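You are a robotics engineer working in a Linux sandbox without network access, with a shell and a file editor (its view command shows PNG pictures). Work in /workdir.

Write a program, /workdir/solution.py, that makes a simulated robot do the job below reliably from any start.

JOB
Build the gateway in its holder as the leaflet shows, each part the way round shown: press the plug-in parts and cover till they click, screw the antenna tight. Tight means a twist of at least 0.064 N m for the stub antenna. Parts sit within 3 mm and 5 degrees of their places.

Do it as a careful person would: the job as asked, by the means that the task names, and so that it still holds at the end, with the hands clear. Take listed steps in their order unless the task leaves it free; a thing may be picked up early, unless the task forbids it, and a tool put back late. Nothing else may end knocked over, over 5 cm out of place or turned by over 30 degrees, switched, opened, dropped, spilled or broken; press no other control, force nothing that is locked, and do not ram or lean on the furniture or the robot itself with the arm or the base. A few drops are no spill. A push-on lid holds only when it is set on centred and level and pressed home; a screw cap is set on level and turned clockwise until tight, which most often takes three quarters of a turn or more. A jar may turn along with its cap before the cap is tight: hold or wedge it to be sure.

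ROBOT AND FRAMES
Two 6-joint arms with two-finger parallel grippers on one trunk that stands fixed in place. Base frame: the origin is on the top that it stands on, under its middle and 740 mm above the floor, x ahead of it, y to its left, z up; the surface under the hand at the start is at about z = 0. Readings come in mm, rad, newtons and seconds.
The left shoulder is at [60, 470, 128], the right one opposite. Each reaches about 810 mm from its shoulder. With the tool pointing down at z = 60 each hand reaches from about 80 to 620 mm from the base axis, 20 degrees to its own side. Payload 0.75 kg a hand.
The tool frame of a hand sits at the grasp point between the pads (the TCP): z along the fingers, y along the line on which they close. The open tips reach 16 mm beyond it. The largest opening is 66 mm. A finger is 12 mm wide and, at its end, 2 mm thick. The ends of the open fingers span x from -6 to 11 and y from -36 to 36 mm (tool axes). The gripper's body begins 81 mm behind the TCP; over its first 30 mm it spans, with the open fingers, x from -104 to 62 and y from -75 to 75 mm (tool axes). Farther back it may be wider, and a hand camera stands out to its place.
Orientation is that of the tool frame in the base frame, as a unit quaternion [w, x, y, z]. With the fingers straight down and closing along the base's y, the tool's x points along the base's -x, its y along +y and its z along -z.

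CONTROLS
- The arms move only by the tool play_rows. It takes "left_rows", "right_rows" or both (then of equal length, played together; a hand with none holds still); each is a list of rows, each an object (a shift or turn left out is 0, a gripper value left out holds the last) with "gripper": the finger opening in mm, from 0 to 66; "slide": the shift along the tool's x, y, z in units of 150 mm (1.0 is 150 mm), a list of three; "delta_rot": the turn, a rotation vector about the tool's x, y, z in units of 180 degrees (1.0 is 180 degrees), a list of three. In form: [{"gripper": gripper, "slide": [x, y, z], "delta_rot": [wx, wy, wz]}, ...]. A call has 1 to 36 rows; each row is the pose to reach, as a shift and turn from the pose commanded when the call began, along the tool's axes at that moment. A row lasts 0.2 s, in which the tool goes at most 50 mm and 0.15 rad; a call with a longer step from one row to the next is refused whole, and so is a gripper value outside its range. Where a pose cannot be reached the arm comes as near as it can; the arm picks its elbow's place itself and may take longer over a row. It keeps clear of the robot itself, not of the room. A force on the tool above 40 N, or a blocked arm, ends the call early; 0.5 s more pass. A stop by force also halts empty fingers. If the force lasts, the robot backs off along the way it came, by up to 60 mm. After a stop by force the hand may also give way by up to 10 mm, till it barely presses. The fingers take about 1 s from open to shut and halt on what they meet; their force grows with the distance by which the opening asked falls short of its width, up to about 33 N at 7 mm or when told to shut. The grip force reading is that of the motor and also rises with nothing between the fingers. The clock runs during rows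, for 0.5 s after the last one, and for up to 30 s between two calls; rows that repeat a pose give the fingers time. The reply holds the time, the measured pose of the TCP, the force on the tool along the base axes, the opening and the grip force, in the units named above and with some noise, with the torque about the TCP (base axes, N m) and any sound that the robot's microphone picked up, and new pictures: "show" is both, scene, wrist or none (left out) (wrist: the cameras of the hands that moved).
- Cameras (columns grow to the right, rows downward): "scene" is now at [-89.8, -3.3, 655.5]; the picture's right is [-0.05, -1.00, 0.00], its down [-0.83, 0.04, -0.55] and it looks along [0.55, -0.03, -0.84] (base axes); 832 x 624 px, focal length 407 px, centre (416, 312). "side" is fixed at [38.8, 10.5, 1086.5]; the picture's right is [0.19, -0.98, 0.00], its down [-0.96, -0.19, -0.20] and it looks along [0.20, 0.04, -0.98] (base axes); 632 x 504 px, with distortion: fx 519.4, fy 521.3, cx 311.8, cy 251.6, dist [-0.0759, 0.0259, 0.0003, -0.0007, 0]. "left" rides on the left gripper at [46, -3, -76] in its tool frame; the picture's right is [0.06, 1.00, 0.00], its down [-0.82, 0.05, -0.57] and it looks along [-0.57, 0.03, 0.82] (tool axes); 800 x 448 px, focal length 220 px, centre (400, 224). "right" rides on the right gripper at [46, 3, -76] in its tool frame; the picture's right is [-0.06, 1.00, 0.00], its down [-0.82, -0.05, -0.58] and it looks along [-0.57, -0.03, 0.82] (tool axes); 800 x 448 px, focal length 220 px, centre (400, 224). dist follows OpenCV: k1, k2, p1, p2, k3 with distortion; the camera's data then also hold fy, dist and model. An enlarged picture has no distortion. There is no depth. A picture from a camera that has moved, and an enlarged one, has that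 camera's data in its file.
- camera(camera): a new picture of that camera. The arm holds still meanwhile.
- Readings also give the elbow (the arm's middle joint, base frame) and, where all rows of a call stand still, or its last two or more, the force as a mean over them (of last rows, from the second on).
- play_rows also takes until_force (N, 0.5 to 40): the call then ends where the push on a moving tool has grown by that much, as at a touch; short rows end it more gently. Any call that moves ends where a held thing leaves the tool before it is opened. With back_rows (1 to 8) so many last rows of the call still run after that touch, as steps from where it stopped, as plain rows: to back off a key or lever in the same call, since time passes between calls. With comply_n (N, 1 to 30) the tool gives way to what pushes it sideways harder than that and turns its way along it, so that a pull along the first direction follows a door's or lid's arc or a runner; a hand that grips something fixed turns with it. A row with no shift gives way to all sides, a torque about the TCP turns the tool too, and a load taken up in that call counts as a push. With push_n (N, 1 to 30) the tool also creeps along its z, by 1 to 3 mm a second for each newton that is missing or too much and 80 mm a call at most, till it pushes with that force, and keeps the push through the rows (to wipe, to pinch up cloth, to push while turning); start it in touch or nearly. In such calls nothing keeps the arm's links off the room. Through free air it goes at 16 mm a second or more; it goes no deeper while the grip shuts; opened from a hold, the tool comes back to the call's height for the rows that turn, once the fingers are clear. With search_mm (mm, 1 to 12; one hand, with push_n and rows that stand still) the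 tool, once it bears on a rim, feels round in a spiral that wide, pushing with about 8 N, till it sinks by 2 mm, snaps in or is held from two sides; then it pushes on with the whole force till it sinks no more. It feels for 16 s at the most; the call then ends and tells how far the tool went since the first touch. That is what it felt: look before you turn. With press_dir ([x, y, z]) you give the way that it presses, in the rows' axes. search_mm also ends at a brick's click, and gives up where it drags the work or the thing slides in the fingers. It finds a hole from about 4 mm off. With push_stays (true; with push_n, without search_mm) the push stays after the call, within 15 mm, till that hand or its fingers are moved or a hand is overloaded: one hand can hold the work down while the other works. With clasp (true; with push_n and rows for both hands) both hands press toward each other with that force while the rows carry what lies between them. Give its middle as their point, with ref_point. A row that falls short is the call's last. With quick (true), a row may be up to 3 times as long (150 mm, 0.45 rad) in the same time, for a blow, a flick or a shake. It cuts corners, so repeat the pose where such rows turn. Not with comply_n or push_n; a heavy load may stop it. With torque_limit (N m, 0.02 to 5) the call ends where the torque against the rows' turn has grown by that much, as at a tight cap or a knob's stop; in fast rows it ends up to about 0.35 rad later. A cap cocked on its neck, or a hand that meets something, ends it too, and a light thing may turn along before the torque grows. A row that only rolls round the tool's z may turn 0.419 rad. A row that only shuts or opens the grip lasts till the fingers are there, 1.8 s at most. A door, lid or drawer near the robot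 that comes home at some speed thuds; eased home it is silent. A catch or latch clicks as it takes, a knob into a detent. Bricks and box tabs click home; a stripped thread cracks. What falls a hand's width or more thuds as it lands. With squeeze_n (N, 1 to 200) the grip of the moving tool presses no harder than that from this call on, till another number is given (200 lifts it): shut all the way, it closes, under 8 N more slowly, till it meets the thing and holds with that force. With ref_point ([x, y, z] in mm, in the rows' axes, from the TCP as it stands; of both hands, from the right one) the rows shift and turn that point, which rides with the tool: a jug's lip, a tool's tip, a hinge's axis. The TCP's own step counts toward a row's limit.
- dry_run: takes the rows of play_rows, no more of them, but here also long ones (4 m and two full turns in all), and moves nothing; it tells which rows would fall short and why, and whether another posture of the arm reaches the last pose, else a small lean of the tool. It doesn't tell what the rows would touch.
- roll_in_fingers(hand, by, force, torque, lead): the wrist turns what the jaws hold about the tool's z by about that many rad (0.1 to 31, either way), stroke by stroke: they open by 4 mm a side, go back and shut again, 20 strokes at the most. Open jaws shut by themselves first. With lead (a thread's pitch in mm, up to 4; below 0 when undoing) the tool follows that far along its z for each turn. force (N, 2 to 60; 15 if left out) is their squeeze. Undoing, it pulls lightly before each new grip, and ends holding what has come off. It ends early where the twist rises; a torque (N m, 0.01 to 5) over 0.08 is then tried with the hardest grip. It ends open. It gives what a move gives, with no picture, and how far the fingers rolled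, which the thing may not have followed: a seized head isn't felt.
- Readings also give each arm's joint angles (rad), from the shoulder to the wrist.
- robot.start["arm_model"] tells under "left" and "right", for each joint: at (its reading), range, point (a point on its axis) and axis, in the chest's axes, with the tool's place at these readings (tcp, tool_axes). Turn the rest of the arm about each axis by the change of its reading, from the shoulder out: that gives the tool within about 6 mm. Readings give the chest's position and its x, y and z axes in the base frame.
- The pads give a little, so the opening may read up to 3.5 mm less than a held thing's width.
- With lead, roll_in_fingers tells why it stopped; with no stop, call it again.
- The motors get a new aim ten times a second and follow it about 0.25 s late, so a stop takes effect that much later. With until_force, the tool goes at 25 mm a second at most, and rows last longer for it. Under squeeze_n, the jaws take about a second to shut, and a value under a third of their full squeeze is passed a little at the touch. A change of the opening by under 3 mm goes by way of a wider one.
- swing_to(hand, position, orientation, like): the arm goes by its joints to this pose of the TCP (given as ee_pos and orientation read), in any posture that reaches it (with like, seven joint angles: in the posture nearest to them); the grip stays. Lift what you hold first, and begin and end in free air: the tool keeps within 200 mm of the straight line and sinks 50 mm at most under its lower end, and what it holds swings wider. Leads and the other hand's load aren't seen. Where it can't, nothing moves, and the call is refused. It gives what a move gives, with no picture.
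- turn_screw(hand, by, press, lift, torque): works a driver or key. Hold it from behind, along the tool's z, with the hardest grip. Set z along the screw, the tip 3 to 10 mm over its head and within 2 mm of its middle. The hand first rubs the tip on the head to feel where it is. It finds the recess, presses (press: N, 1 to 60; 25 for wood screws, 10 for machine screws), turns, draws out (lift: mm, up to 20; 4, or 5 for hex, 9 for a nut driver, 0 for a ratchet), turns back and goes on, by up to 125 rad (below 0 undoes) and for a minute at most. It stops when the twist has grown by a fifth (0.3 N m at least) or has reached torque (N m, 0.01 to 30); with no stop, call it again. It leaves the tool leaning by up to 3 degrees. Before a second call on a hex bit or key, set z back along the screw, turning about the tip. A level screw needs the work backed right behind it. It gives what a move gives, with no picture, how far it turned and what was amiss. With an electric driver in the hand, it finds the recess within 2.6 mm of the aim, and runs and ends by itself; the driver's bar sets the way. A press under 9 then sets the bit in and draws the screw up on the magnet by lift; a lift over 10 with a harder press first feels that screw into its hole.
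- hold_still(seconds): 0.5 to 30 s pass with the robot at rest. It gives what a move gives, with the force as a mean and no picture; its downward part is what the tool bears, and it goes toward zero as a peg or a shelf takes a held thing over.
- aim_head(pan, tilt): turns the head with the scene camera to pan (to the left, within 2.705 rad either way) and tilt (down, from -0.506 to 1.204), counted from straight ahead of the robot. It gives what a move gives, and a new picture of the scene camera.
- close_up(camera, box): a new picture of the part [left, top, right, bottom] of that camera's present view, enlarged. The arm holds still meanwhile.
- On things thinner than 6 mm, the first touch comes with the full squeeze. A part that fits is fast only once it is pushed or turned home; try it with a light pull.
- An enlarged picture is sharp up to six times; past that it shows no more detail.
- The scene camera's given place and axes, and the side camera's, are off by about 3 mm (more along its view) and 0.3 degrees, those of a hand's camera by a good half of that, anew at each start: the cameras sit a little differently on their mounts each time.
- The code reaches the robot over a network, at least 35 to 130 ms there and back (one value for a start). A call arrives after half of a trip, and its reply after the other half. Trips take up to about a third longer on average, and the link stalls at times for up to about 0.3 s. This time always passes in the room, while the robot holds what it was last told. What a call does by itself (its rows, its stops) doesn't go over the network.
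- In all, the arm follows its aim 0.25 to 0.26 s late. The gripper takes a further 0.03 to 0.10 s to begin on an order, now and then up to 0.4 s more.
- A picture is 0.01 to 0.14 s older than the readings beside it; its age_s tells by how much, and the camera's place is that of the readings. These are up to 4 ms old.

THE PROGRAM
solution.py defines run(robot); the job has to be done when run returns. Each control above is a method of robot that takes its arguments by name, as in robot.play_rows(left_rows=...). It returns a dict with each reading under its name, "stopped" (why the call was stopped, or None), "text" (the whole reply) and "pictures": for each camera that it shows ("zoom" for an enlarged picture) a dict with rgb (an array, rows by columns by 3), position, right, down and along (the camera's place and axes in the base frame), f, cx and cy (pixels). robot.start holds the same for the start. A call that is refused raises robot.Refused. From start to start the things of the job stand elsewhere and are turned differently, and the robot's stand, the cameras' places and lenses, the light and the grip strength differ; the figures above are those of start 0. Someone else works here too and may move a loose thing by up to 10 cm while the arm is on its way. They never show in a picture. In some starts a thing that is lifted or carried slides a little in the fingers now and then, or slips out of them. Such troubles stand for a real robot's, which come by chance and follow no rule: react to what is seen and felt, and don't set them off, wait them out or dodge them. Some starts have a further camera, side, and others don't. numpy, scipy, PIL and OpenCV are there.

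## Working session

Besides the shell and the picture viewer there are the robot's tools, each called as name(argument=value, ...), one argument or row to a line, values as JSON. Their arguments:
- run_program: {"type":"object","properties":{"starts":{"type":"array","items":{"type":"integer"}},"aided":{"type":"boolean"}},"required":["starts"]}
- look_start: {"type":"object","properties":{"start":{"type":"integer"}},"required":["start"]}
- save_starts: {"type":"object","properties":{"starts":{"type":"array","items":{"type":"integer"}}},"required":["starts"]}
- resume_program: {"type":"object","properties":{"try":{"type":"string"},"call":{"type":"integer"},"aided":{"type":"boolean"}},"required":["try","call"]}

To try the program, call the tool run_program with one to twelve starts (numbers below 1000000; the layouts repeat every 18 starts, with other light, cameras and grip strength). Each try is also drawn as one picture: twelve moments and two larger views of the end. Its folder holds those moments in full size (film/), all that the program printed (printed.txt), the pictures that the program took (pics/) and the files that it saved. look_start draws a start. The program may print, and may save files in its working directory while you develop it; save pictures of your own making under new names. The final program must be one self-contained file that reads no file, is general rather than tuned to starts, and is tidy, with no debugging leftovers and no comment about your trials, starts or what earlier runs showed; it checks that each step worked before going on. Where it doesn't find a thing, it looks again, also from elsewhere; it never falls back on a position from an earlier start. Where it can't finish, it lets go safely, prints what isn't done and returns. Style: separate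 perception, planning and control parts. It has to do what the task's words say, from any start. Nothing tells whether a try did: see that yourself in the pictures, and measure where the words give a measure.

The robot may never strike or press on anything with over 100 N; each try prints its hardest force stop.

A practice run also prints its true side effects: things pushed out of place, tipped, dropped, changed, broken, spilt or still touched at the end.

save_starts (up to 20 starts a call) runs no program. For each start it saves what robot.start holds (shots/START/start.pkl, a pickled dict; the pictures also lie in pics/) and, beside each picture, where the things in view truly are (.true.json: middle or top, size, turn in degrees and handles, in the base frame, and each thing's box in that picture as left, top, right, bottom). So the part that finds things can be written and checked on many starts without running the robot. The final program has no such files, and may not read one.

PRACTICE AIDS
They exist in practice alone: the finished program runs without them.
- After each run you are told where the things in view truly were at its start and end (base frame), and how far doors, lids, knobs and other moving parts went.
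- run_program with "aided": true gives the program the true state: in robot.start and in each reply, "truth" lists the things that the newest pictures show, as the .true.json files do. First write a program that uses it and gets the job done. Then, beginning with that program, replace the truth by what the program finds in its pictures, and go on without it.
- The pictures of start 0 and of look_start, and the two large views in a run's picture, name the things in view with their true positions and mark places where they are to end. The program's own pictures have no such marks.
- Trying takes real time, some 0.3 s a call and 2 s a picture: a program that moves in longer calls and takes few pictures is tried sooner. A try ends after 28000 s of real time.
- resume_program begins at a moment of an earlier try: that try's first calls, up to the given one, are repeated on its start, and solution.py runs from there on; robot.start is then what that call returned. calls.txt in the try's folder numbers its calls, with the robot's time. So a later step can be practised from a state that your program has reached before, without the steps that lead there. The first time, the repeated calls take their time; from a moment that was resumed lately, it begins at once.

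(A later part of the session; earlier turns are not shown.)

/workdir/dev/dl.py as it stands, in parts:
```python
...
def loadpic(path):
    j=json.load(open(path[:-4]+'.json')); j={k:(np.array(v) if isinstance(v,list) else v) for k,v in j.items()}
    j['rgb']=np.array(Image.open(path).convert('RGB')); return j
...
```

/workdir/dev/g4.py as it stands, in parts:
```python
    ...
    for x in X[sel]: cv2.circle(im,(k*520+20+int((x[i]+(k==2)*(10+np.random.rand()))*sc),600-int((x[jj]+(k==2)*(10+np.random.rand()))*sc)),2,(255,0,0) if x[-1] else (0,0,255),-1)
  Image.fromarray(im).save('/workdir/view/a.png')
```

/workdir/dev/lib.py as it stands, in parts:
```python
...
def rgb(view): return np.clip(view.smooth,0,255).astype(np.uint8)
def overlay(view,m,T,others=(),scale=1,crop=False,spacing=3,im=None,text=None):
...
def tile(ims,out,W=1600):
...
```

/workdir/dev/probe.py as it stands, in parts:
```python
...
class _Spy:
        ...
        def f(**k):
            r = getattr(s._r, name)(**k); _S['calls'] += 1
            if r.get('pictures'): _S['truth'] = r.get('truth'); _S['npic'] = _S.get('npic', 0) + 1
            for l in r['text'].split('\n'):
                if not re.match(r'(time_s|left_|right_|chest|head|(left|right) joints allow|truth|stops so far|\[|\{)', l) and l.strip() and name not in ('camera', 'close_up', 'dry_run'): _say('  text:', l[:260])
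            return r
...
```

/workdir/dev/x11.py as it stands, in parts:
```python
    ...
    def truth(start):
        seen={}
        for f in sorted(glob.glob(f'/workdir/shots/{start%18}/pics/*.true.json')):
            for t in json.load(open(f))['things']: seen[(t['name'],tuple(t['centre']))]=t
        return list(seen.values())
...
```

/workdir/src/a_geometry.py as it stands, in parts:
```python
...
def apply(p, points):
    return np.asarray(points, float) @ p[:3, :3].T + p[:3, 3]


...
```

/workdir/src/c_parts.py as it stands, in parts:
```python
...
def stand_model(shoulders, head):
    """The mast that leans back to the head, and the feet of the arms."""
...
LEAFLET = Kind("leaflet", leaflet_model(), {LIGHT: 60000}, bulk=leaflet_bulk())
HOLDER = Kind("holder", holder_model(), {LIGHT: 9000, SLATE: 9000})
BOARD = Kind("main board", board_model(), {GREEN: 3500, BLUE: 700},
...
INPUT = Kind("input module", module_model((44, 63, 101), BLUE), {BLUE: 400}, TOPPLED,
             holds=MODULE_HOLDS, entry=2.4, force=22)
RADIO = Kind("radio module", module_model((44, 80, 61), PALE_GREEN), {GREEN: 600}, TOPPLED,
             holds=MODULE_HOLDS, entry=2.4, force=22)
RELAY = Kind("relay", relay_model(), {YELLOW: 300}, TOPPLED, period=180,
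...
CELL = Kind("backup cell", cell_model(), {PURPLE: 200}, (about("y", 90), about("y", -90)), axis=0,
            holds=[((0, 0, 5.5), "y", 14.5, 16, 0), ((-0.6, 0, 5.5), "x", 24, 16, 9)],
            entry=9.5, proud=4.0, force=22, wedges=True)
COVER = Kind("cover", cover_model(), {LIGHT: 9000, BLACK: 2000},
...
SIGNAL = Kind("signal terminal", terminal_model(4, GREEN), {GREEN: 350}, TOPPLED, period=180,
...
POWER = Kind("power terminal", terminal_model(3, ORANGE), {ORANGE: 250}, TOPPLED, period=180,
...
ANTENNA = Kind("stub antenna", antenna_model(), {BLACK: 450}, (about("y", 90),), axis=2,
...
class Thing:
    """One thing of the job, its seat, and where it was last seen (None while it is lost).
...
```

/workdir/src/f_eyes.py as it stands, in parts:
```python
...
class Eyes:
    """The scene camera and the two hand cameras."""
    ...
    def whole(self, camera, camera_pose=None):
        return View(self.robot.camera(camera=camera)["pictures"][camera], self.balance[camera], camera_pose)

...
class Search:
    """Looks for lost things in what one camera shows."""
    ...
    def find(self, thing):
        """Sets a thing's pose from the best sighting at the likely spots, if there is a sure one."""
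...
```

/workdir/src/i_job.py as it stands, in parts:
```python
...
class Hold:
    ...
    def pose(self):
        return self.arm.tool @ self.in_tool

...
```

```bash
cd /workdir; cat src/a_geometry.py | head -90; cat src/d_fit.py; head -c 3000 runs/042_start15/printed.txt; ls runs/042_start15/pics | head -50
```

```text
"""Builds the gateway shown on the leaflet with a two-armed robot.

Parts of this file: geometry, shape models, perception, planning, control, and the job itself.
Lengths are in mm. A pose is a 4 x 4 matrix.
"""
import functools
import itertools
import math
import re

import cv2
import numpy as np
from scipy.spatial.transform import Rotation

# ======================================================================================
# Geometry
# ======================================================================================

UP = np.array([0.0, 0.0, 1.0])


def turn(vector):
    """Rotation matrix of a rotation vector (rad)."""
    return cv2.Rodrigues(np.asarray(vector, float).reshape(3, 1))[0]


def turn_vector(matrix):
    return Rotation.from_matrix(matrix[:3, :3]).as_rotvec()


def pose(rotation=None, position=(0, 0, 0)):
    result = np.eye(4)
    if rotation is not None:
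        result[:3, :3] = rotation[:3, :3]
    result[:3, 3] = position
    return result


def shift(x=0.0, y=0.0, z=0.0):
    return pose(None, (x, y, z))


def about(axis, degrees):
    return pose(turn(np.eye(3)["xyz".index(axis)] * math.radians(degrees)))


def inverse(p):
    return pose(p[:3, :3].T, -p[:3, :3].T @ p[:3, 3])


def apply(p, points):
    return np.asarray(points, float) @ p[:3, :3].T + p[:3, 3]


def difference(a, b):
    """Shift and turn, along the common frame's axes, that lead from pose b to pose a."""
    return np.r_[a[:3, 3] - b[:3, 3], turn_vector(a[:3, :3] @ b[:3, :3].T)]


def nudged(p, step):
    """Pose p after a shift and a turn about its own origin, along the common frame's axes."""
    return pose(turn(step[3:]) @ p[:3, :3], p[:3, 3] + step[:3])


def swung(p, pivot, vector):
    """Pose p after a turn about a point."""
    return shift(*pivot) @ pose(turn(vector)) @ shift(*-pivot) @ p


def apart(a, b):
    """Distance (mm) and angle (degrees) between two poses."""
    step = difference(a, b)
    return float(np.linalg.norm(step[:3])), math.degrees(np.linalg.norm(step[3:]))


def heading(vector):
    return math.degrees(math.atan2(vector[1], vector[0]))


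def lean(vector):
    """Angle in degrees between a unit vector and the vertical."""
    return math.degrees(math.acos(np.clip(vector[2], -1, 1)))


def unit(vectors):
    return vectors / np.maximum(np.linalg.norm(vectors, axis=-1, keepdims=True), 1e-9)


# ======================================================================================
# Perception: pictures, and fitting models to them
# ======================================================================================


def tones(colours):
    """Two hue coordinates and a lightly weighted brightness, which change little with the light."""
    logs = np.log(np.asarray(colours, np.float32) + 14)
    red, green, blue = logs[..., 0], logs[..., 1], logs[..., 2]
    return np.stack([red - green, (red + green) / 2 - blue, (red + green + blue) / 6], axis=-1)


def having_hue(pixels, colour, tolerance):
    close = np.linalg.norm((tones(pixels) - tones(colour))[:, :2], axis=1) < tolerance
    return pixels[close & (pixels.max(1) > 70)]


def white_balance(picture):
    """Gains for red, green and blue that give the table in a picture its usual colour."""
    pixels = np.asarray(picture["rgb"], np.float32)[::4, ::4].reshape(-1, 3)
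    table = np.array(TABLE, float)
    for tolerance in (0.28, 0.18, 0.12):
        alike = having_hue(pixels, table, tolerance)
        if len(alike) > 200:
            table = np.median(alike, axis=0)
    return TABLE / table


class View:
    """A picture, evened out in colour and exposure, and its camera's pose (x right, y down, z ahead)."""

    def __init__(self, picture, balance=1.0, camera_pose=None):
        rgb = np.asarray(picture["rgb"], np.float32) * np.asarray(balance, np.float32)
        pixels = rgb[::6, ::6].reshape(-1, 3)
        levels = np.concatenate([having_hue(pixels, colour, 0.16).mean(1) / np.mean(colour) for colour in (TABLE, MAT)])
        exposure = np.median(levels) if len(levels) > 0.15 * len(pixels) else pixels.mean() / 105
        self.smooth = cv2.GaussianBlur(rgb / np.float32(np.clip(exposure, 0.6, 1.6)), (0, 0), 0.9)
        self.focal, self.middle = float(picture["f"]), np.array([picture["cx"], picture["cy"]], float)
        self.size = np.array(rgb.shape[1::-1])
        axes = np.array([picture["right"], picture["down"], picture["along"]], float).T
        told = pose(Rotation.from_matrix(axes).as_matrix(), picture["position"])
        self.pose = told if camera_pose is None else camera_pose

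    def pixels(self, local):
        return local[..., :2] / np.maximum(local[..., 2:], 1.0) * self.focal + self.middle

    def project(self, points):
        return self.pixels(apply(inverse(self.pose), points))

    def rays(self, pixels):
        """Directions in the camera's frame, one unit deep."""
        flat = (np.asarray(pixels, float) - self.middle) / self.focal
        return np.concatenate([flat, np.ones_like(flat[..., :1])], axis=-1)

    def on_level(self, pixels, z):
        """Where the rays through these pixels meet a level plane."""
        rays = self.rays(pixels) @ self.pose[:3, :3].T
        return self.pose[:3, 3] + rays * (z - self.pose[2, 3]) / np.minimum(rays[..., 2:], -1e-3)

    def shows(self, pixels, margin=0):
        return np.all((pixels > margin) & (pixels < self.size - margin), axis=-1)

    def sample(self, pixels):
        grid = (pixels - 0.5).astype(np.float32)
        return cv2.remap(self.smooth, grid[..., 0], grid[..., 1], cv2.INTER_LINEAR, borderMode=cv2.BORDER_REPLICATE)


class Hits:
    """What the rays through some pixels meet first among things, given as (model, pose) pairs."""

    def __init__(self, view, things, pixels, up=UP):
        count = len(pixels)
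        self.depth = np.full(count, np.inf)
        self.thing, self.solid = np.full(count, -1), np.full(count, -1)
        self.colour, self.normal = np.full((count, 3), np.nan), np.zeros((count, 3))
        rays = view.rays(pixels)
        for number, (model, place) in enumerate(things):
            local = inverse(view.pose) @ place
            eye = inverse(local)[:3, 3]
            directions = rays @ local[:3, :3]
            for index, solid in enumerate(model.solids):
                corners = apply(local, solid.corners)
                if corners[:, 2].max() < 1:
                    continue
                chosen = np.arange(count)
                if corners[:, 2].min() > 1:
                    outline = view.pixels(corners)
                    low, high = outline.min(0), outline.max(0)
                    chosen = np.flatnonzero((pixels[:, 0] >= low[0]) & (pixels[:, 0] <= high[0])
                                            & (pixels[:, 1] >= low[1]) & (pixels[:, 1] <= high[1]))
                if not len(chosen):
                    continue
                slope = directions[chosen] @ solid.normals.T + 1e-12
                reach = (solid.offsets - solid.normals @ eye) / slope
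                entries = np.where(slope < 0, reach, -np.inf)
                face, entry = entries.argmax(1), entries.max(1)
                hit = (entry < np.where(slope > 0, reach, np.inf).min(1)) & (entry > 0) & (entry < self.depth[chosen])
                chosen = chosen[hit]
                self.depth[chosen], self.thing[chosen], self.solid[chosen] = entry[hit], number, index
                self.normal[chosen] = solid.normals[face[hit]] @ place[:3, :3].T
                self.colour[chosen] = np.nan if solid.colour is None else solid.colour
        self.colour *= (0.62 + 0.38 * np.clip(self.normal @ up, 0, 1))[:, None]


class Edges:
    """Points on the edges of a model that a view should show, with the colours on their two sides."""

    def __init__(self, view, model, place, others=(), spacing=7.0, up=UP):
        self.view = view
        local = inverse(view.pose) @ place
        ends = np.concatenate([solid.edges for solid in model.solids])
        owner = np.concatenate([np.full(len(solid.edges), i) for i, solid in enumerate(model.solids)])
        trust = np.array([solid.trust for solid in model.solids])[owner]
        flat = view.pixels(apply(local, ends))
        lengths = np.minimum(np.linalg.norm(flat[:, 1] - flat[:, 0], axis=1), 2000)
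        counts = np.where((lengths > 1.2) & (trust > 0), np.ceil(lengths / spacing), 0).astype(int)
        edge = np.repeat(np.arange(len(ends)), counts)
        share = (np.arange(len(edge)) - np.repeat(np.cumsum(counts) - counts, counts) + 0.5) / counts[edge]
        points = ends[edge, 0] + share[:, None] * (ends[edge, 1] - ends[edge, 0])
        seen = apply(local, points)
        keep = view.shows(view.pixels(seen), 4) & (seen[:, 2] > 20)
        edge, points, seen = edge[keep], points[keep], seen[keep]
        across = unit(flat[edge, 1] - flat[edge, 0])[:, ::-1] * (1, -1)
        pixels, n = view.pixels(seen), len(edge)
        things = [(model, place)] + list(others)
        hits = Hits(view, things, np.vstack([pixels - 0.05 * across, pixels + 0.05 * across,
                                             pixels - 1.8 * across, pixels + 1.8 * across]), up)
        depth, solid, thing = (a.reshape(4, n) for a in (hits.depth, hits.solid, hits.thing))
        colour, normal = hits.colour.reshape(4, n, 3), hits.normal.reshape(4, n, 3)
        own = (thing[:2] == 0) & (solid[:2] == owner[edge])
        visible = own.any(0) & (depth[:2].min(0) > seen[:, 2] - 0.4)
        visible &= ~((thing[2:] > 0) & (depth[2:] < seen[:, 2] - 1)).any(0)
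        known = ~np.isnan(colour[..., 0])
        plain = np.nan_to_num(colour, nan=0.0)
        sharp = (np.abs(plain[0] - plain[1]).max(1) > 8) | (known[0] != known[1])
        contrast = np.linalg.norm(plain[3] - plain[2], axis=1)
        outline = known[2] != known[3]
        inside = own.all(0)
        creases = np.array([solid.creases for solid in model.solids])[owner[edge]]
        keep = visible & sharp & (outline | (contrast > 25)) & (creases | ~inside)
        keep &= ~inside | (np.sum(normal[0] * normal[1], axis=1) < 0.85)
        self.points, self.across, self.edge = points[keep], across[keep], edge[keep]
        self.sides = colour[2:, keep]
        self.weight = (trust[edge] * np.minimum(lengths[edge] / counts[edge] / spacing, 1)
                       * np.where(inside, 0.3, 1.0))[keep]

    def search(self, place, reach):
        """Looks across each edge for the step in colour that suits it. Gives places and strengths."""
        pixels = self.view.project(apply(place, self.points))
        steps = np.arange(-reach - 3, reach + 4)
        lines = pixels[:, None] + steps[None, :, None] * self.across[:, None]
        along = 1.2 * self.across[:, None, ::-1] * (1, -1)
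        profile = (self.view.sample(lines - along) + self.view.sample(lines + along)) / 2
        level = 23 * np.sqrt(profile + 4)
        steepness = np.linalg.norm(level[:, 3:-1] - level[:, 1:-3], axis=2)
        left, middle, right = steepness[:, :-2], steepness[:, 1:-1], steepness[:, 2:]
        before, after = tones(profile[:, :-6]), tones(profile[:, 6:])
        first, second = tones(self.sides[0])[:, None], tones(self.sides[1])[:, None]
        expected = np.where(np.isnan(second), after, second) - np.where(np.isnan(first), before, first)
        suits = np.clip(np.sum(unit(expected) * unit(after - before), axis=2), 0, 1) ** 2
        likeness = np.exp(-np.nan_to_num(np.sum((before - first) ** 2, axis=2)) / 1.2
                          - np.nan_to_num(np.sum((after - second) ** 2, axis=2)) / 1.2)
        strength = suits * likeness * middle ** 2 / (middle ** 2 + 10 ** 2)
        strength *= (middle >= left) & (middle > right) & self.view.shows(lines[:, 3:-3], 2)
        best = np.argmax(strength * np.exp(-0.5 * (steps[3:-3] / (reach + 1)) ** 2), axis=1)
        pick = np.arange(len(best)), best
        fraction = 0.5 * (left[pick] - right[pick]) / np.minimum(left[pick] - 2 * middle[pick] + right[pick], -1e-6)
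        found = pixels + (steps[3:-3][best] + np.clip(fraction, -0.5, 0.5))[:, None] * self.across
        return found, strength[pick]

    def misfit(self, place, found):
        """How far each found edge lies from the model's (pixels), and its change with the pose."""
        view = self.view
        world = apply(place, self.points)
        local = apply(inverse(view.pose), world)
        gradient = np.c_[self.across, -np.sum(self.across * local[:, :2], axis=1) / local[:, 2]]
        gradient = (gradient * view.focal / local[:, 2:]) @ view.pose[:3, :3].T
        return (np.sum((found - view.pixels(local)) * self.across, axis=1),
                np.c_[gradient, np.cross(world - place[:3, 3], gradient)])


def stiffness(millimetres, degrees, axes=np.eye(3)):
    """Weights that tie a fit to its prior pose, from the doubt along and about three axes."""
    doubt = np.r_[np.broadcast_to(millimetres, 3), np.radians(np.broadcast_to(degrees, 3))]
    frame = np.kron(np.eye(2), axes[:3, :3])
    return frame @ np.diag(doubt ** -2.0) @ frame.T


class Fit:
    """The pose at which a model's edges best match those in some views.

    score is the share of the model's visible edges that were found where they should be.
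    """

    def __init__(self, model, sights, start, weights, reaches=(12, 7, 4, 3), prior=None, up=UP, spacing=7.0):
        self.pose, self.score, self.support, self.certainty = start, 0.0, 0.0, weights
        prior = start if prior is None else prior
        for reach in reaches:
            edges = [Edges(view, model, self.pose, others, spacing, up) for view, others in sights]
            edges = [e for e in edges if len(e.points) > 3]
            if not edges:
                self.score = 0.0
                return
            weight = np.concatenate([e.weight for e in edges])
            for _ in range(2):
                matches = [e.search(self.pose, reach) for e in edges]
                strength = np.concatenate([match[1] for match in matches])
                for width in (1.0, 0.6, 0.35, 0.3):
                    parts = [e.misfit(self.pose, match[0]) for e, match in zip(edges, matches)]
                    misfit, change = (np.concatenate(part) for part in zip(*parts))
                    trust = 0.5 * weight * strength / (1 + (misfit / (width * (reach + 1))) ** 2) ** 2
                    self.certainty = change.T @ (change * trust[:, None]) + weights
                    pull = change.T @ (trust * misfit) + weights @ difference(prior, self.pose)
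                    self.pose = nudged(self.pose, np.linalg.solve(self.certainty, pull))
            self.support = float(np.sum(weight * np.minimum(strength / 0.35, 1) * np.exp(-(misfit / 1.8) ** 2)))
            self.score = self.support / float(weight.sum())

    def doubt(self):
        """Standard errors of the position (mm) and of the turn (degrees), at their worst."""
        spread = np.linalg.inv(self.certainty)
        return (math.sqrt(np.linalg.eigvalsh(spread[:3, :3])[-1]),
                math.degrees(math.sqrt(np.linalg.eigvalsh(spread[3:, 3:])[-1])))


 27.9  fixed o001 0.85 n360 [13.5 -3.9 -0.5][-0.7 1.3 0.1] doubt [0.23 0.31]
 40.6  fixed o002 0.81 n320 [11.7 -6.1 2.5][-1.7 0.0 -0.8] doubt [0.23 0.33]
Setback with the main board: no clear way for the hand
Setback with the main board: no clear way for the hand
Setback with the main board: no clear way for the hand
Setback with the main board: no clear way for the hand
Setback with the main board: no clear way for the hand
Setback with the main board: no clear way for the hand
Setback with the main board: no clear way for the hand
Setback with the main board: no clear way for the hand
Setback with the main board: no clear way for the hand
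Setback with the main board: no clear way for the hand
Setback with the main board: no clear way for the hand
Setback with the main board: no clear way for the hand
Setback with the main board: no clear way for the hand
Setback with the main board: no clear way for the hand
Setback with the main board: no clear way for the hand
Not fitted: main board, input module, radio module, relay, relay, backup cell, cover, signal terminal, power terminal, stub antenna
000_left.json
000_left.png
000_right.json
000_right.png
000_scene.json
000_scene.png
000_side.json
000_side.png
001_zoom.json
001_zoom.png
002_zoom.json
002_zoom.png
008_scene.json
008_scene.png
009_zoom.json
009_zoom.png
010_zoom.json
010_zoom.png
011_zoom.json
011_zoom.png
012_zoom.json
012_zoom.png
013_zoom.json
013_zoom.png
014_zoom.json
014_zoom.png
015_zoom.json
015_zoom.png
016_zoom.json
016_zoom.png
017_zoom.json
017_zoom.png
019_zoom.json
019_zoom.png
020_zoom.json
020_zoom.png
021_zoom.json
021_zoom.png
022_zoom.json
022_zoom.png
023_zoom.json
023_zoom.png
026_right.json
026_right.png
027_zoom.json
027_zoom.png
028_zoom.json
028_zoom.png
031_zoom.json
031_zoom.png
```

```bash
cd /workdir; cat src/b_model.py; cat src/c_parts.py; cat dev/dl.py
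```

```text
# ======================================================================================
# Shape models
# ======================================================================================


def rectangle(x, y, length, width, corner=0.0):
    a, b = length / 2, width / 2
    points = [(a, -b), (a, b), (-a, b), (-a, -b)]
    if corner:
        c = corner
        points = [(a, c - b), (a, b - c), (a - c, b), (c - a, b), (-a, b - c), (-a, c - b), (c - a, -b), (a - c, -b)]
    return np.array(points) + (x, y)


def circle(x, y, diameter, sides=12):
    angles = (np.arange(sides) + 0.5) * 2 * math.pi / sides
    radius = diameter / (1 + math.cos(math.pi / sides))
    return np.c_[np.cos(angles), np.sin(angles)] * radius + (x, y)


class Solid:
    """A convex body made of stacked rings of corners, each running counter-clockwise.

    trust weighs its edges in a fit; creases tells whether the edges inside its outline show.
    """

    def __init__(self, rings, colour, trust=1.0, creases=True):
        self.rings, self.colour, self.trust, self.creases = rings, colour, trust, creases
        following = np.roll(rings, -1, axis=1)
        sides = unit(np.cross(following[:-1] - rings[:-1], rings[1:] - rings[:-1])).reshape(-1, 3)
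        top = unit(np.cross(rings[0, 1] - rings[0, 0], rings[0, 2] - rings[0, 1]))
        self.normals = np.vstack([sides, top, -top])
        anchors = np.vstack([rings[:-1].reshape(-1, 3), rings[-1, 0], rings[0, 0]])
        self.offsets = np.sum(self.normals * anchors, axis=1)
        self.corners = rings.reshape(-1, 3)
        self.flat = np.linalg.norm(rings[-1, 0] - rings[0, 0]) < 0.1
        if self.flat:
            self.edges = np.stack([rings[-1], following[-1]], axis=1)
        else:
            self.edges = np.concatenate([np.stack([rings, following], axis=2).reshape(-1, 2, 3),
                                         np.stack([rings[:-1], rings[1:]], axis=2).reshape(-1, 2, 3)])


class Model:
    """A thing as a set of coloured solids."""

    def __init__(self):
        self.solids = []

    def stack(self, levels, colour, place=np.eye(4), **options):
        rings = np.array([np.c_[outline, np.full(len(outline), z)] for outline, z in levels])
        self.solids.append(Solid(apply(place, rings), colour, **options))

    def prism(self, outline, bottom, top, colour, **options):
        self.stack([(outline, bottom), (outline, top)], colour, **options)

    def block(self, x, y, length, width, bottom, top, colour, bevel=0.0, **options):
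        if not bevel:
            self.prism(rectangle(x, y, length, width), bottom, top, colour, **options)
            return
        outer = rectangle(x, y, length, width, bevel)
        inner = rectangle(x, y, length - 2 * bevel, width - 2 * bevel, bevel / 3)
        self.stack([(inner, bottom), (outer, bottom + bevel), (outer, top - bevel), (inner, top)], colour, **options)

    def mark(self, outline, z, colour, layer=1, **options):
        self.prism(outline, z, z + 0.01 * layer, colour, **options)

    def rim(self, x, y, length, width, wall, bottom, top, colour, chamfer=0.0, **options):
        """Four walls round an opening of the given length and width, chamfered on the inside."""
        levels = [(wall, bottom), (wall, top)]
        if chamfer:
            levels = [(wall, bottom), (wall, top - chamfer), (wall - chamfer, top)]
        for side in (-1, 1):
            self.stack([(rectangle(x + side * (length / 2 + wall - thick / 2), y, thick, width + 2 * wall), z)
                        for thick, z in levels], colour, **options)
            self.stack([(rectangle(x, y + side * (width / 2 + wall - thick / 2), length + 2 * wall, thick), z)
                        for thick, z in levels], colour, **options)

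    def add(self, other, place, trust=1.0):
        self.solids += [Solid(apply(place, s.rings), s.colour, s.trust * trust, s.creases) for s in other.solids]

    @property
    def corners(self):
        return np.vstack([solid.corners for solid in self.solids])

    def skin(self, spacing):
        """Points spread over the model's edges."""
        ends = np.concatenate([solid.edges for solid in self.solids if not solid.flat])
        points = np.vstack([np.linspace(a, b, int(np.linalg.norm(b - a) / spacing) + 2) for a, b in ends])
        return points[np.unique(np.round(points / spacing * 2), axis=0, return_index=True)[1]]


# ======================================================================================
# The kit and the robot's own shape. A part's origin is the middle of its underside.
# ======================================================================================

TABLE, MAT = (105, 126, 148), (190, 148, 148)
BLACK, CHARCOAL, SLATE, GREY, LIGHT = (42, 44, 50), (68, 68, 72), (94, 96, 98), (143, 142, 138), (192, 191, 187)
WHITE, GOLD, COPPER, RED = (229, 226, 217), (225, 195, 115), (215, 145, 85), (190, 76, 71)
YELLOW, ORANGE, PURPLE = (231, 191, 63), (220, 125, 64), (119, 87, 163)
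GREEN, BLUE, PALE_GREEN = (90, 158, 95), (95, 143, 210), (104, 183, 116)

ON_FRONT, ALONG_X = about("x", 90), about("y", 90)
LEDGE, BOARD_LEVEL, PCB = 15.0, 17.0, 3.0
RADIO_AT, INPUT_AT, RELAYS_AT, CELL_AT = (-47, -3.5), (47, -3.5), ((-8, 29), (28, 29)), (-45, 29)
SIGNAL_AT, POWER_AT, POST_AT = (-40, -31), (30, -31), (61, 32)
FINGERTIP = np.array([3.3, 0.0, 16.0])


def holder_model():
    """The holder with the housing in it."""
    m = Model()
    m.block(0, 0, 206, 130, 0, 8, GREY, bevel=0.7, creases=False)
    for a, b in itertools.product((-1, 1), repeat=2):
        m.block(a * 84.45, b * 39.45, 7.7, 27.7, 8, 13.4, WHITE, bevel=0.5, creases=False)
        m.block(a * 69.9, b * 49.5, 19.4, 7.7, 8, 13.4, WHITE, bevel=0.5, creases=False)
        m.prism(circle(a * 96.7, b * 57.8, 8.5), 8, 8.6, (105, 105, 102), creases=False, trust=0.4)
    m.block(0, 0, 160, 90, 8, 11, SLATE, creases=False)
    m.rim(0, 0, 148.4, 78.5, 5.8, 11, LEDGE, SLATE)
    m.rim(0, 0, 148.4, 78.5, 2.2, LEDGE, 19.4, SLATE)
    m.block(0, -46.1, 15.7, 2, 8, 11.7, RED, creases=False)
    for x, y in ((-68, 33), (66, -32), (68, 33), (-66, -32)):
        m.prism(circle(x, y, 7.2), 11, BOARD_LEVEL, SLATE)
    for x, y in ((-68, 33), (66, -32)):
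        m.stack([(circle(x, y, 3.7), BOARD_LEVEL), (circle(x, y, 3.7), 19), (circle(x, y, 1.5), 24)], GREY,
                creases=False)
    return m


def board_model():
    m, floor = Model(), PCB + 0.1
    m.block(0.1, 0, 146, 76.2, 0, PCB, (72, 125, 90), trust=0.5, creases=False)
    for (x, y), pad in ((RADIO_AT, PALE_GREEN), (INPUT_AT, BLUE)):
        m.rim(x, y, 46.1, 32.1, 2.0, PCB, 5.3, BLACK, chamfer=1.3)
        m.mark(rectangle(x, y, 46.1, 32.1), floor, pad, trust=0)
        m.mark(rectangle(x + 19.65, y, 5.3, 19.35), floor, WHITE, 2)
        for i, side in itertools.product(range(6), (-1, 1)):
            m.mark(circle(x + (i - 2.5) * 5.71, y + side * 8, 2.45, 8), floor, GOLD, 2)
    for x, y in RELAYS_AT:
        m.rim(x, y, 20.1, 13.1, 2.0, PCB, 5.3, BLACK, chamfer=1.1)
        m.mark(rectangle(x, y, 20.1, 13.1), floor, CHARCOAL, trust=0)
        for a, b in itertools.product((-1, 1), repeat=2):
            m.mark(circle(x + a * 6, y + b * 2.87, 2.45, 8), floor, GOLD, 2)
    x, y = CELL_AT
    m.rim(x, y, 25.1, 14.5, 2.1, PCB, 5.5, BLACK, chamfer=1.1)
    m.mark(rectangle(x, y, 25.1, 14.5), floor, CHARCOAL, trust=0)
    m.mark(rectangle(x + 8.5, y, 8.1, 14.2), floor, RED, 2)
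    for a, b in itertools.product((-1, 1), repeat=2):
        m.block(x + a * 9.5, y + b * 8, 3.6, 0.8, 5.5, 12.4, None, trust=0)
    for (x, y), ways, colour in ((SIGNAL_AT, 4, GREEN), (POWER_AT, 3, ORANGE)):
        m.rim(x, y, 5.1 * ways + 0.6, 11.6, 1.65, PCB, 8.65, colour, chamfer=1.4)
        m.mark(rectangle(x, y, 5.1 * ways + 0.6, 11.6), floor, colour, trust=0)
        for i in range(ways):
            m.mark(circle(x + (i - (ways - 1) / 2) * 5.08, y, 2.45, 8), floor, (185, 160, 85), 2)
    m.block(0, -3, 22.1, 27.9, PCB, 21.5, (62, 62, 66), bevel=0.85, creases=False)
    for x, y in ((-67.6, 32.9), (65.8, -31.8)):
        m.mark(circle(x, y, 4.1), PCB, None, trust=0.5)
    m.stack([(circle(*POST_AT, diameter), z) for diameter, z in ((5.9, PCB), (5.9, 29), (3, 32))], (150, 125, 50),
            creases=False, trust=0.3)
    return m


def module_model(circuit, label):
    m = Model()
    m.block(0, 0, 46, 32, 0, 7.15, BLACK, bevel=0.85, creases=False)
    m.mark(rectangle(0, 0, 43, 29), 7.15, circuit, trust=0.3)
    m.block(-7.8, 0, 24.9, 22.45, 7.15, 14.2, (115, 125, 140), creases=False, trust=0.1)
    m.mark(rectangle(-7.8, 0, 24.9, 22.45), 14.2, (170, 172, 178), trust=0.3)
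    m.mark(rectangle(-7.8, 0, 23.6, 21.1), 14.2, label, 2)
    m.block(17.4, 0, 7.7, 20.25, 7.15, 14.2, LIGHT, creases=False, trust=0.1)
    m.mark(rectangle(17.4, 0, 7.7, 20.25), 14.2, LIGHT)
    m.mark(rectangle(17.4, 0, 5.57, 18.1), 14.2, (48, 48, 50), 2)
    return m


def relay_model():
    m = Model()
    m.block(0, 0, 20, 12.9, 0, 16, YELLOW, bevel=0.4)
    for side in (-1, 1):
        m.mark(rectangle(side * 7.1, 0, 2, 8.15), 16, (48, 44, 42))
    return m


def cell_model():
    m = Model()
    m.prism(circle(-7.25, 0, 14.5, 24), -12.5, 5.35, PURPLE, place=ALONG_X)
    m.prism(circle(-7.25, 0, 14.5, 24), 5.35, 11.35, RED, place=ALONG_X)
    return m


def cover_model():
    m = Model()
    m.block(0, 0, 160, 45, 0, 38, LIGHT)
    m.block(0, -33.75, 160, 22.5, 0, 12.7, LIGHT)
    m.block(0, 33.75, 160, 22.5, 0, 23.85, LIGHT)
    m.mark(rectangle(0, 0, 144.8, 30), 38, (55, 60, 72))
    m.mark(rectangle(*SIGNAL_AT, 22.6, 13.2), 12.7, (55, 65, 75))
    m.mark(rectangle(*POWER_AT, 17.5, 13.2), 12.7, (55, 65, 75))
    m.mark(circle(*POST_AT, 8.7), 23.85, (45, 45, 52))
    return m


def terminal_model(ways, colour):
    m = Model()
    m.block(0, 0, 5.08 * ways - 0.2, 10.9, 0, 24.9, colour, bevel=0.45, creases=False)
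    for i in range(ways):
        x = (i - (ways - 1) / 2) * 5.08
        m.mark(circle(x, 0, 3.6), 24.9, None)
        for face in (ON_FRONT, about("z", 180) @ ON_FRONT):
            m.mark(rectangle(x, 16.6, 3.05, 4.05), 5.45, BLACK, place=face)
    return m


def antenna_model():
    m = Model()
    m.prism(circle(0, 0, 12.1, 20), 0, 11, COPPER, creases=False)
    profile = ((12.2, 11), (12.2, 50), (11.6, 54), (10.6, 56.5), (9, 57.6), (6, 58))
    m.stack([(circle(0, 0, diameter, 20), z) for diameter, z in profile], (62, 60, 68), creases=False)
    return m


def leaflet_model():
    m = Model()
    m.stack([(rectangle(0, -95.5, 420, 2), 0), (rectangle(0, 38, 420, 2), 265)], WHITE, creases=False)
    return m


def leaflet_bulk():
    m = Model()
    m.stack([(rectangle(0, -10, 425, 213), 0), (rectangle(0, 28, 425, 22), 265)], None)
    return m


def finger_model(gap):
    """Both fingers in the tool's frame."""
    m, colour = Model(), (40, 41, 48)
    knuckle = np.array([(19.2, -38.8), (-20.7, -38.8), (-26.8, -55.8), (18.7, -59), (25.6, -54.8), (27.1, -50.8),
                        (26.1, -46.3)])
    for side in (-1, 1):
        def section(back, front, inner, outer):
            return rectangle((back + front) / 2, side * (gap + inner + outer) / 2, front - back, outer - inner)

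        m.stack([(section(-20.7, 19.2, 5.8, 25.1), -38.8), (section(-1.5, 8.4, -0.15, 1.4), 15.9)], colour,
                creases=False)
        near, far = sorted((-side * (gap / 2 + 6.5), -side * (gap / 2 + 25.2)))
        m.prism(knuckle, near, far, colour, trust=0, place=ON_FRONT)
        m.prism(section(-22.3, 18.7, 8, 25.2), -97, -58, colour, trust=0)
    return m


def gripper_model():
    """The gripper's rail, its two cameras and the wrist, in the tool's frame."""
    m = Model()
    m.block(-4, 0, 66, 150, -133, -83, None)
    m.prism(np.array([(-34, -110), (-105, -93), (-116, -117), (-73, -139), (-34, -134)]), -24, 24, None, place=ON_FRONT)
    m.block(42, 0, 42, 30, -96, -73, None)
    m.block(0, 0, 70, 70, -240, -133, None)
    return m


def stand_model(shoulders, head):
    """The mast that leans back to the head, and the feet of the arms."""
    m = Model()
    m.prism(circle(0, 0, 105), 0, 10, BLACK)
    m.stack([(circle(0, 0, 64), 0), (circle(head[0] - 45, head[1], 44), head[2] - 60)], BLACK)
    for x, y, z in shoulders:
        m.prism(circle(x, y, 225, 8), 0, 22, BLACK)
        m.prism(circle(x, y, 150), 22, z + 30, BLACK)
    return m


class Kind:
    """What is known of one sort of thing.

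    areas: how many square mm of which colours a view from above shows of it.
    rests: the turns in which it may lie, the usual one first. period: the turn after which it looks the same.
    axis: the number of the axis about which it is round, if any.
    holds: where the fingertips go, along which of its axes they close, its width there, the most that they may be
    open beyond that width, and a cost for being a poorer hold.
    entry: the height above its seat at which it meets its guides. proud: the height at which it then comes to rest.
    force: the hardest push to seat it (N). wedges: whether its guides grip it before it clicks.
    """

    def __init__(self, name, model, areas, rests=(), period=360, axis=None, holds=(), entry=0.0, proud=0.0,
                 force=0.0, wedges=False, bulk=None):
        self.name, self.model, self.areas, self.period, self.axis = name, model, areas, period, axis
        self.rests = [np.eye(4)] + list(rests)
        self.holds, self.entry, self.proud, self.force = holds, entry, proud, force
        self.wedges, self.bulk, self.corners = wedges, bulk or model, model.corners
        low, high = self.corners.min(0), self.corners.max(0)
        self.middle, self.size = (low + high) / 2, high - low
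        self.span = float(np.linalg.norm(self.size))
        self.small, self.clicks = self.span < 80, force > 0

    def resting(self, rest, yaw, position):
        """Its pose with the middle over a position and the lowest corner at that position's height."""
        turned = about("z", yaw) @ rest
        middle = apply(turned, self.middle)
        return shift(*(position - np.r_[middle[:2], apply(turned, self.corners)[:, 2].min()])) @ turned

    def skin(self):
        return self.model.skin(self.span / 16)

    def turned(self, axis, degrees):
        """A turn about one of its axes through its middle."""
        return shift(*self.middle) @ about(axis, degrees) @ shift(*-self.middle)

    def rolls(self, place):
        return [place @ self.turned("xyz"[self.axis], degrees) for degrees in range(0, 360, 2)]

    def tidied(self, place):
        """The same pose, with a round thing rolled so that its z (or else its x) points as far up as it can."""
        if self.axis is None or abs(place[2, self.axis]) > 0.8:
            return place
        return max(self.rolls(place), key=lambda rolled: rolled[2, 2 if self.axis == 0 else 0])

    def rolled_like(self, place, other):
        """The same pose, with a round thing rolled as it is in another."""
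        return max(self.rolls(place), key=lambda rolled: np.sum(rolled[:3, :3] * other[:3, :3]))

    def lowest(self, place):
        return float(apply(place, self.corners)[:, 2].min())


TOPPLED = (about("x", 90), about("y", 90), about("x", 180))
MODULE_HOLDS = [((-4, 0, 8), "y", 22.5, 6, 0), ((0, 0, 4.5), "y", 32, 16, 4), ((0, 0, 1.9), "x", 46, 16, 4)]
LEAFLET = Kind("leaflet", leaflet_model(), {LIGHT: 60000}, bulk=leaflet_bulk())
HOLDER = Kind("holder", holder_model(), {LIGHT: 9000, SLATE: 9000})
BOARD = Kind("main board", board_model(), {GREEN: 3500, BLUE: 700},
             holds=[((0, -3, 10), "y", 28, 16, 0), ((0, -3, 10), "x", 22, 16, 0.5)], entry=7)
INPUT = Kind("input module", module_model((44, 63, 101), BLUE), {BLUE: 400}, TOPPLED,
             holds=MODULE_HOLDS, entry=2.4, force=22)
RADIO = Kind("radio module", module_model((44, 80, 61), PALE_GREEN), {GREEN: 600}, TOPPLED,
             holds=MODULE_HOLDS, entry=2.4, force=22)
RELAY = Kind("relay", relay_model(), {YELLOW: 300}, TOPPLED, period=180,
             holds=[((0, 0, 7), "x", 20, 16, 0), ((0, 0, 7), "y", 13, 16, 0.5)], entry=2.4, force=22)
CELL = Kind("backup cell", cell_model(), {PURPLE: 200}, (about("y", 90), about("y", -90)), axis=0,
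            holds=[((0, 0, 5.5), "y", 14.5, 16, 0), ((-0.6, 0, 5.5), "x", 24, 16, 9)],
            entry=9.5, proud=4.0, force=22, wedges=True)
COVER = Kind("cover", cover_model(), {LIGHT: 9000, BLACK: 2000},
             holds=[((0, 0, 27.5), "y", 45, 16, 0)], entry=8.5, force=30)
SIGNAL = Kind("signal terminal", terminal_model(4, GREEN), {GREEN: 350}, TOPPLED, period=180,
              holds=[((0, 0, 16), "x", 20.2, 16, 0), ((0, 0, 16), "y", 11, 16, 0.5)], entry=8, force=22)
POWER = Kind("power terminal", terminal_model(3, ORANGE), {ORANGE: 250}, TOPPLED, period=180,
             holds=[((0, 0, 16), "x", 15.1, 16, 0), ((0, 0, 16), "y", 11, 16, 0.5)], entry=8, force=22)
ANTENNA = Kind("stub antenna", antenna_model(), {BLACK: 450}, (about("y", 90),), axis=2,
               holds=[((0, 0, 32), "y", 12, 16, 0)], entry=9.5, proud=2.0)


def on_board(spot, z=PCB):
    return shift(*spot, BOARD_LEVEL + z)


# The leaflet's steps in their order, each with the part's seat in the holder's frame.
STEPS = [(BOARD, shift(z=BOARD_LEVEL)), (INPUT, on_board(INPUT_AT)), (RADIO, on_board(RADIO_AT)),
         (RELAY, on_board(RELAYS_AT[0])), (RELAY, on_board(RELAYS_AT[1])), (CELL, on_board(CELL_AT) @ shift(x=0.4)),
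         (COVER, shift(z=LEDGE + 0.9)), (SIGNAL, on_board(SIGNAL_AT)), (POWER, on_board(POWER_AT)),
         (ANTENNA, on_board(POST_AT, 23.5))]
ANTENNA_TORQUE = 0.064


class Thing:
    """One thing of the job, its seat, and where it was last seen (None while it is lost).

    not_at: places where it was sought in vain. tried: the arms and tool poses with which it was gone for.
    """

    def __init__(self, kind, seat=None):
        self.kind, self.seat, self.pose, self.fitted = kind, seat, None, False
        self.lost_at, self.not_at, self.tried, self.snapped = None, [], [], False

    @property
    def middle(self):
        return apply(self.pose, self.kind.middle)

    def lose(self):
        self.lost_at, self.pose = self.lost_at if self.pose is None else self.middle, None


import numpy as np, json, pickle, glob, cv2
from PIL import Image
from explib import *
def loadpic(path):
    j=json.load(open(path[:-4]+'.json')); j={k:(np.array(v) if isinstance(v,list) else v) for k,v in j.items()}
    j['rgb']=np.array(Image.open(path).convert('RGB')); return j
def runpics(run):
    """pictures of an experiment with the log entry that took them"""
    L=pickle.load(open(f'/workdir/runs/{run}/log.pkl','rb'))
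    files=sorted(f for f in glob.glob(f'/workdir/runs/{run}/pics/*.png') if not f.split('/')[-1].startswith('000'))
    E=[e for e in L if e['pics']]
    assert len(E)==len(files),(len(E),len(files))
    return list(zip(files,E))
def truth(start):
    seen={}
    for f in sorted(glob.glob(f'/workdir/shots/{start%18}/pics/*.true.json')):
        for t in json.load(open(f))['things']: seen[(t['name'],tuple(t['centre']))]=t
    return list(seen.values())
def Tof(R,p):
    T=np.eye(4); T[:3,:3]=R; T[:3,3]=p; return T
def ortho(c,T,x0,x1,y0,y1,z,s,grid=10):
    xs=np.arange(x0,x1,1/s); ys=np.arange(y1,y0,-1/s); X_,Y_=np.meshgrid(xs,ys)
    P=np.stack([X_,Y_,X_*0+z],-1)@T[:3,:3].T+T[:3,3]-c['position']
    d=P@c['along']; u=c['cx']+c['f']*(P@c['right'])/d-.5; v=c['cy']+c['f']*(P@c['down'])/d-.5
    im=cv2.remap(c['rgb'],u.astype('f4'),v.astype('f4'),cv2.INTER_CUBIC)
    if grid:
        ov=im.copy()
        for x in np.arange(np.ceil(x0/grid)*grid,x1,grid):
            i=int(round((x-x0)*s)); cv2.line(ov,(i,0),(i,im.shape[0]),(255,255,0),1); cv2.putText(im,'%g'%x,(i+2,12),0,.4,(255,255,255))
        for y in np.arange(np.ceil(y0/grid)*grid,y1,grid):
            i=int(round((y1-y)*s)); cv2.line(ov,(0,i),(im.shape[1],i),(255,255,0),1); cv2.putText(im,'%g'%y,(2,i-2),0,.4,(255,255,255))
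        im=cv2.addWeighted(im,.72,ov,.28,0)
    return im
```

View /workdir/runs/042_start15/pics/008_scene.png

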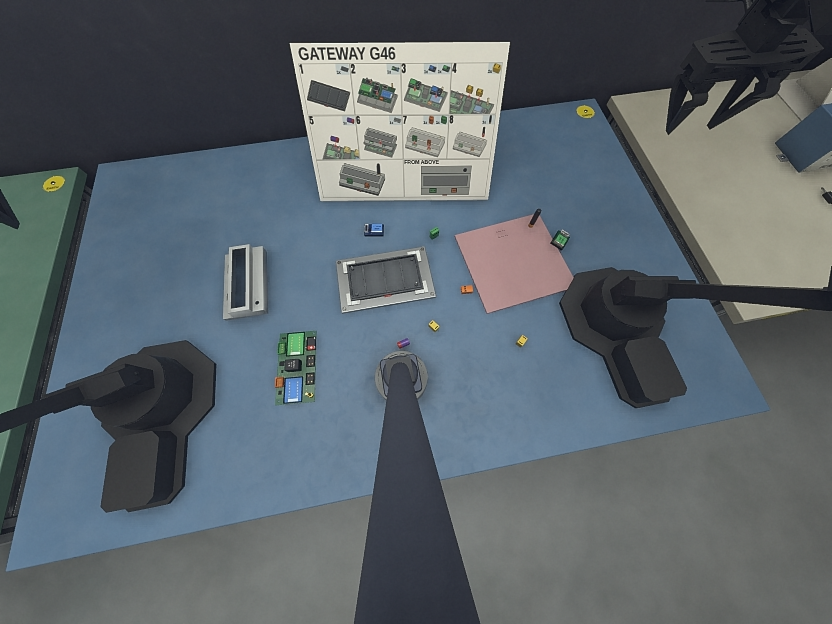

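```bash
cd /workdir; head -50 runs/042_start15/calls.txt | cut -c1-200; cat dev/b1.py; ls runs | tail -30; nproc
```

```text
1 0.2 s close_up
2 0.4 s close_up
3 1.3 s swing_to
4 4.7 s play_rows
5 5.6 s swing_to
6 9.3 s play_rows
7 9.4 s camera
8 10.5 s close_up
9 11.1 s close_up
10 11.6 s close_up
11 12.6 s close_up
12 13.0 s close_up
13 13.4 s close_up
14 13.8 s close_up
15 14.3 s close_up
16 14.7 s close_up
17 15.2 s close_up
18 15.6 s close_up
19 16.0 s close_up
20 16.5 s close_up
21 17.0 s close_up
22 21.1 s play_rows
23 21.3 s camera
24 22.3 s close_up
25 23.7 s close_up
26 27.9 s play_rows
27 28.0 s close_up
28 30.0 s play_rows
29 30.1 s camera
30 31.2 s close_up
31 36.0 s play_rows
32 40.6 s play_rows
33 40.7 s close_up
34 42.6 s play_rows
35 42.8 s camera
36 47.0 s play_rows
37 47.3 s camera
38 48.3 s close_up
39 49.5 s close_up
40 53.7 s play_rows
41 54.2 s camera
42 54.8 s close_up
43 56.0 s close_up
44 56.5 s close_up
45 57.0 s close_up
46 57.7 s close_up
47 58.8 s close_up
48 59.4 s close_up
49 60.1 s close_up
50 60.7 s close_up
from rp import *
import sys
def strength_variant(mode):
    src=open('/workdir/src/d_fit.py').read()
    if mode=='sqrt': src=src.replace("slope = profile[:, 3:-1] - profile[:, 1:-3]","level = 23 * np.sqrt(profile + 4)\n        slope = level[:, 3:-1] - level[:, 1:-3]")
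    if mode=='sqrt10': src=src.replace("slope = profile[:, 3:-1] - profile[:, 1:-3]","level = 23 * np.sqrt(profile + 4)\n        slope = level[:, 3:-1] - level[:, 1:-3]").replace('14 ** 2','10 ** 2')
    if mode=='t9': src=src.replace('14 ** 2','9 ** 2')
    exec(src,globals())
def recs3(d):
    R=pickle.load(open(d+'/rec.pkl','rb'))
    files=sorted((f for f in glob.glob(d+'/pics/*.png') if not f.split('/')[-1].startswith('000')),key=lambda f:int(f.split('/')[-1].split('_')[0]))
    def cost(k):
        try: return sum(np.linalg.norm(json.load(open(files[k+r['pic']-1][:-4]+'.json'))['position']-r['cam'][:3,3]) for r in R[:12])
        except IndexError: return 1e9
    files=files[min(range(3),key=cost):]
    return [Rec(d.split('/')[-1],r,files) for r in R if r['pic']<=len(files)]
if __name__=='__main__':
  R=[r for r in recs3('/workdir/runs/031_start1') if r.n>=106]+[r for r in recs3('/workdir/runs/031_start3') if 10<=r.n<=111]
  print(len(R), max(np.linalg.norm(json.load(open(r.file[:-4]+'.json'))['position']-r.cam[:3,3]) for r in R))
  for mode in ('now','sqrt','sqrt10','t9'):
    strength_variant(mode); S={}
    for r in R:
        v=r.view
        if r.name=='fixed':
            load=[(BY[r.hold[0]].screen,r.tool@r.hold[1])] if r.hold else []
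            f=Fit(r.assembly(BY[r.hold[0]] if r.hold else None),[(v,r.fingers+load)],r.pose,stiffness(2,.7),(7,4,3)); key='fixed'
            g=Fit(r.assembly(BY[r.hold[0]] if r.hold else None),[(v,r.fingers+load)],shift(20,17,0)@r.pose@about('z',8),stiffness(2,.7),(7,4,3))
        elif r.name[:4] in('held','agai'):
            f=Fit(r.kind.model,[(v,r.fingers)],r.pose,stiffness(3,4),(7,4,3),spacing=4.); key=r.kind.name
            g=Fit(r.kind.model,[(v,r.fingers)],shift(9,7,0)@r.pose@about('z',35),stiffness(3,4),(14,8,5,3),spacing=4.)
        else: continue
        S.setdefault(key,[]).append((f.score,g.score))
    print(mode,' | '.join('%s %.2f/%.2f (%.2f/%.2f)'%(k[:6],np.mean(np.array(v)[:,0]),np.min(np.array(v)[:,0]),np.mean(np.array(v)[:,1]),np.max(np.array(v)[:,1])) for k,v in S.items()))
019_start0
020_start0
021_start0
022_start0
023_start0
024_start0
025_start0
026_start0
027_start0
028_start0
029_start0
030_start0
031_start1
031_start2
031_start3
032_start0
033_start3
034_start1
034_start2
035_start1
036_start4
036_start5
037_start4
038_start4
039_start4
040_start4
041_start5
042_start11
042_start15
042_start7
2
```

```bash
cd /workdir; cat > dev/h1.py <<'EOF'
from lib import *
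import sys
d='/workdir/runs/'+sys.argv[1]
files=sorted(glob.glob(d+'/pics/*.png'),key=lambda f:int(f.split('/')[-1].split('_')[0]))
P0={n:loadpic(d+'/pics/000_%s.png'%n) for n in ('scene','left','right')}
sc=[f for f in files if 'scene' in f][1]
Z=[loadpic(f) for f in files[files.index(sc)+1:files.index(sc)+25] if 'zoom' in f]
F=loadpic(sc); Z=[z for z in Z if np.linalg.norm(z['position']-F['position'])<5]
class Fake:
    start={'pictures':P0}
    def camera(s,camera): return {'pictures':{'scene':F}}
    def close_up(s,camera,box):
        c=np.array([box[0]+box[2],box[1]+box[3]])/2; k=832/(box[2]-box[0])
        def dist(z):
            kk=z['f']/F['f']; cz=(np.array([416,312])-(z['cx'],z['cy']))/kk+(416,312); return np.linalg.norm(cz-c)*kk+300*abs(np.log(kk/k))
        z=min(Z,key=dist)
        if dist(z)<200: return {'pictures':{'zoom':z}}
        print('   (made-up zoom)')
        z=dict(F); z['rgb']=cv2.resize(F['rgb'][box[1]:box[3],box[0]:box[2]],(832,624),interpolation=cv2.INTER_CUBIC); z['f']=F['f']*k; z['cx']=(416-box[0])*k; z['cy']=(312-box[1])*k
        return {'pictures':{'zoom':z}}
eyes=Eyes(Fake()); print(eyes.balance)
old=Search.part; ims=[]
def part(s,kind,spot,leeway):
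    v,g=old(s,kind,spot,leeway); print(kind.name,spot.round(),'edges %.2f fill %.2f'%(g.edges,g.fill),apply(g.pose,kind.middle).round()); ims.append(cv2.resize(overlay(v,kind.model,g.pose),(400,300))); return v,g
Search.part=part
V=eyes.whole('scene')
things=[Thing(k) for k in (LEAFLET,HOLDER,BOARD,COVER,ANTENNA,INPUT,RADIO,RELAY,RELAY,CELL,SIGNAL,POWER)]
stand=stand_model([(60,470,128),(60,-470,128)],V.pose[:3,3])
S=Search(V,lambda p:eyes.close_up('scene',p),things,[(stand,np.eye(4))])
for th in things:
    S.find(th)
    if th.pose is None: print(th.kind.name,'MISSING')
tile([cv2.resize(rgb(V),(400,300))]+ims,'/workdir/view/a.png')
for t in truth(int(sys.argv[1].split('start')[1])): print(t['name'],t['centre'],t['yaw'],t['tilt'])
EOF
cd dev; python3 h1.py 042_start15
```

```text
{'scene': array([1.19, 1.34, 1.54]), 'left': array([0.79, 0.8 , 0.84]), 'right': array([0.84, 0.86, 0.87])}
holder MISSING
main board MISSING
cover [ 296. -377.    3.] edges 0.15 fill 0.31 [ 232. -353.   22.]
cover MISSING
stub antenna [ 309. -371.    3.] edges 0.97 fill 0.46 [ 310. -371.   32.]
input module MISSING
radio module [ 256. -426.    3.] edges 0.79 fill 0.32 [ 255. -426.    9.]
relay [ 639. -639.    3.] edges 0.47 fill 0.35 [ 645. -653.   10.]
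relay [ 663. -639.    3.] edges 0.46 fill 0.35 [ 645. -653.   10.]
relay [ 651. -625.    3.] edges 0.40 fill 0.36 [ 642. -651.   11.]
relay [  32. -260.    3.] edges 0.95 fill 0.39 [  33. -260.    7.]
relay [ 639. -639.    3.] edges 0.47 fill 0.35 [ 645. -653.   10.]
relay [ 663. -639.    3.] edges 0.46 fill 0.35 [ 645. -653.   10.]
relay [ 651. -625.    3.] edges 0.40 fill 0.36 [ 642. -651.   11.]
relay [ 98. -86.   3.] edges 0.93 fill 0.20 [ 98. -87.   8.]
backup cell [ 72. -16.   3.] edges 0.96 fill 0.44 [ 73. -17.   9.]
signal terminal [ 324. -135.    3.] edges 0.96 fill 0.37 [ 323. -134.   15.]
power terminal [ 168. -175.    3.] edges 0.91 fill 0.50 [ 169. -176.    8.]
main board [67.0, 207.0, 16.0] 175.0 0
radio module [253.0, -423.0, 11.0] -45.0 8
input module [364.0, 6.0, 7.0] 80.0 0
relay [98.0, -85.0, 8.0] 35.0 0
relay [32.0, -258.0, 8.0] 130.0 0
backup cell [73.0, -15.0, 7.0] 104.0 0
gateway cover [274.0, 307.0, 19.0] -180.0 0
signal terminal [323.0, -133.0, 13.0] 114.0 0
power terminal [169.0, -175.0, 6.0] 175.0 90
stub antenna [306.0, -368.0, 35.0] -83.0 0
gateway leaflet [533.0, -97.0, 133.0] -100.0 0
kitting mat [223.0, -302.0, 8.0] -83.0 0
gateway housing [229.0, 0.0, 16.0] -90.0 0
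```

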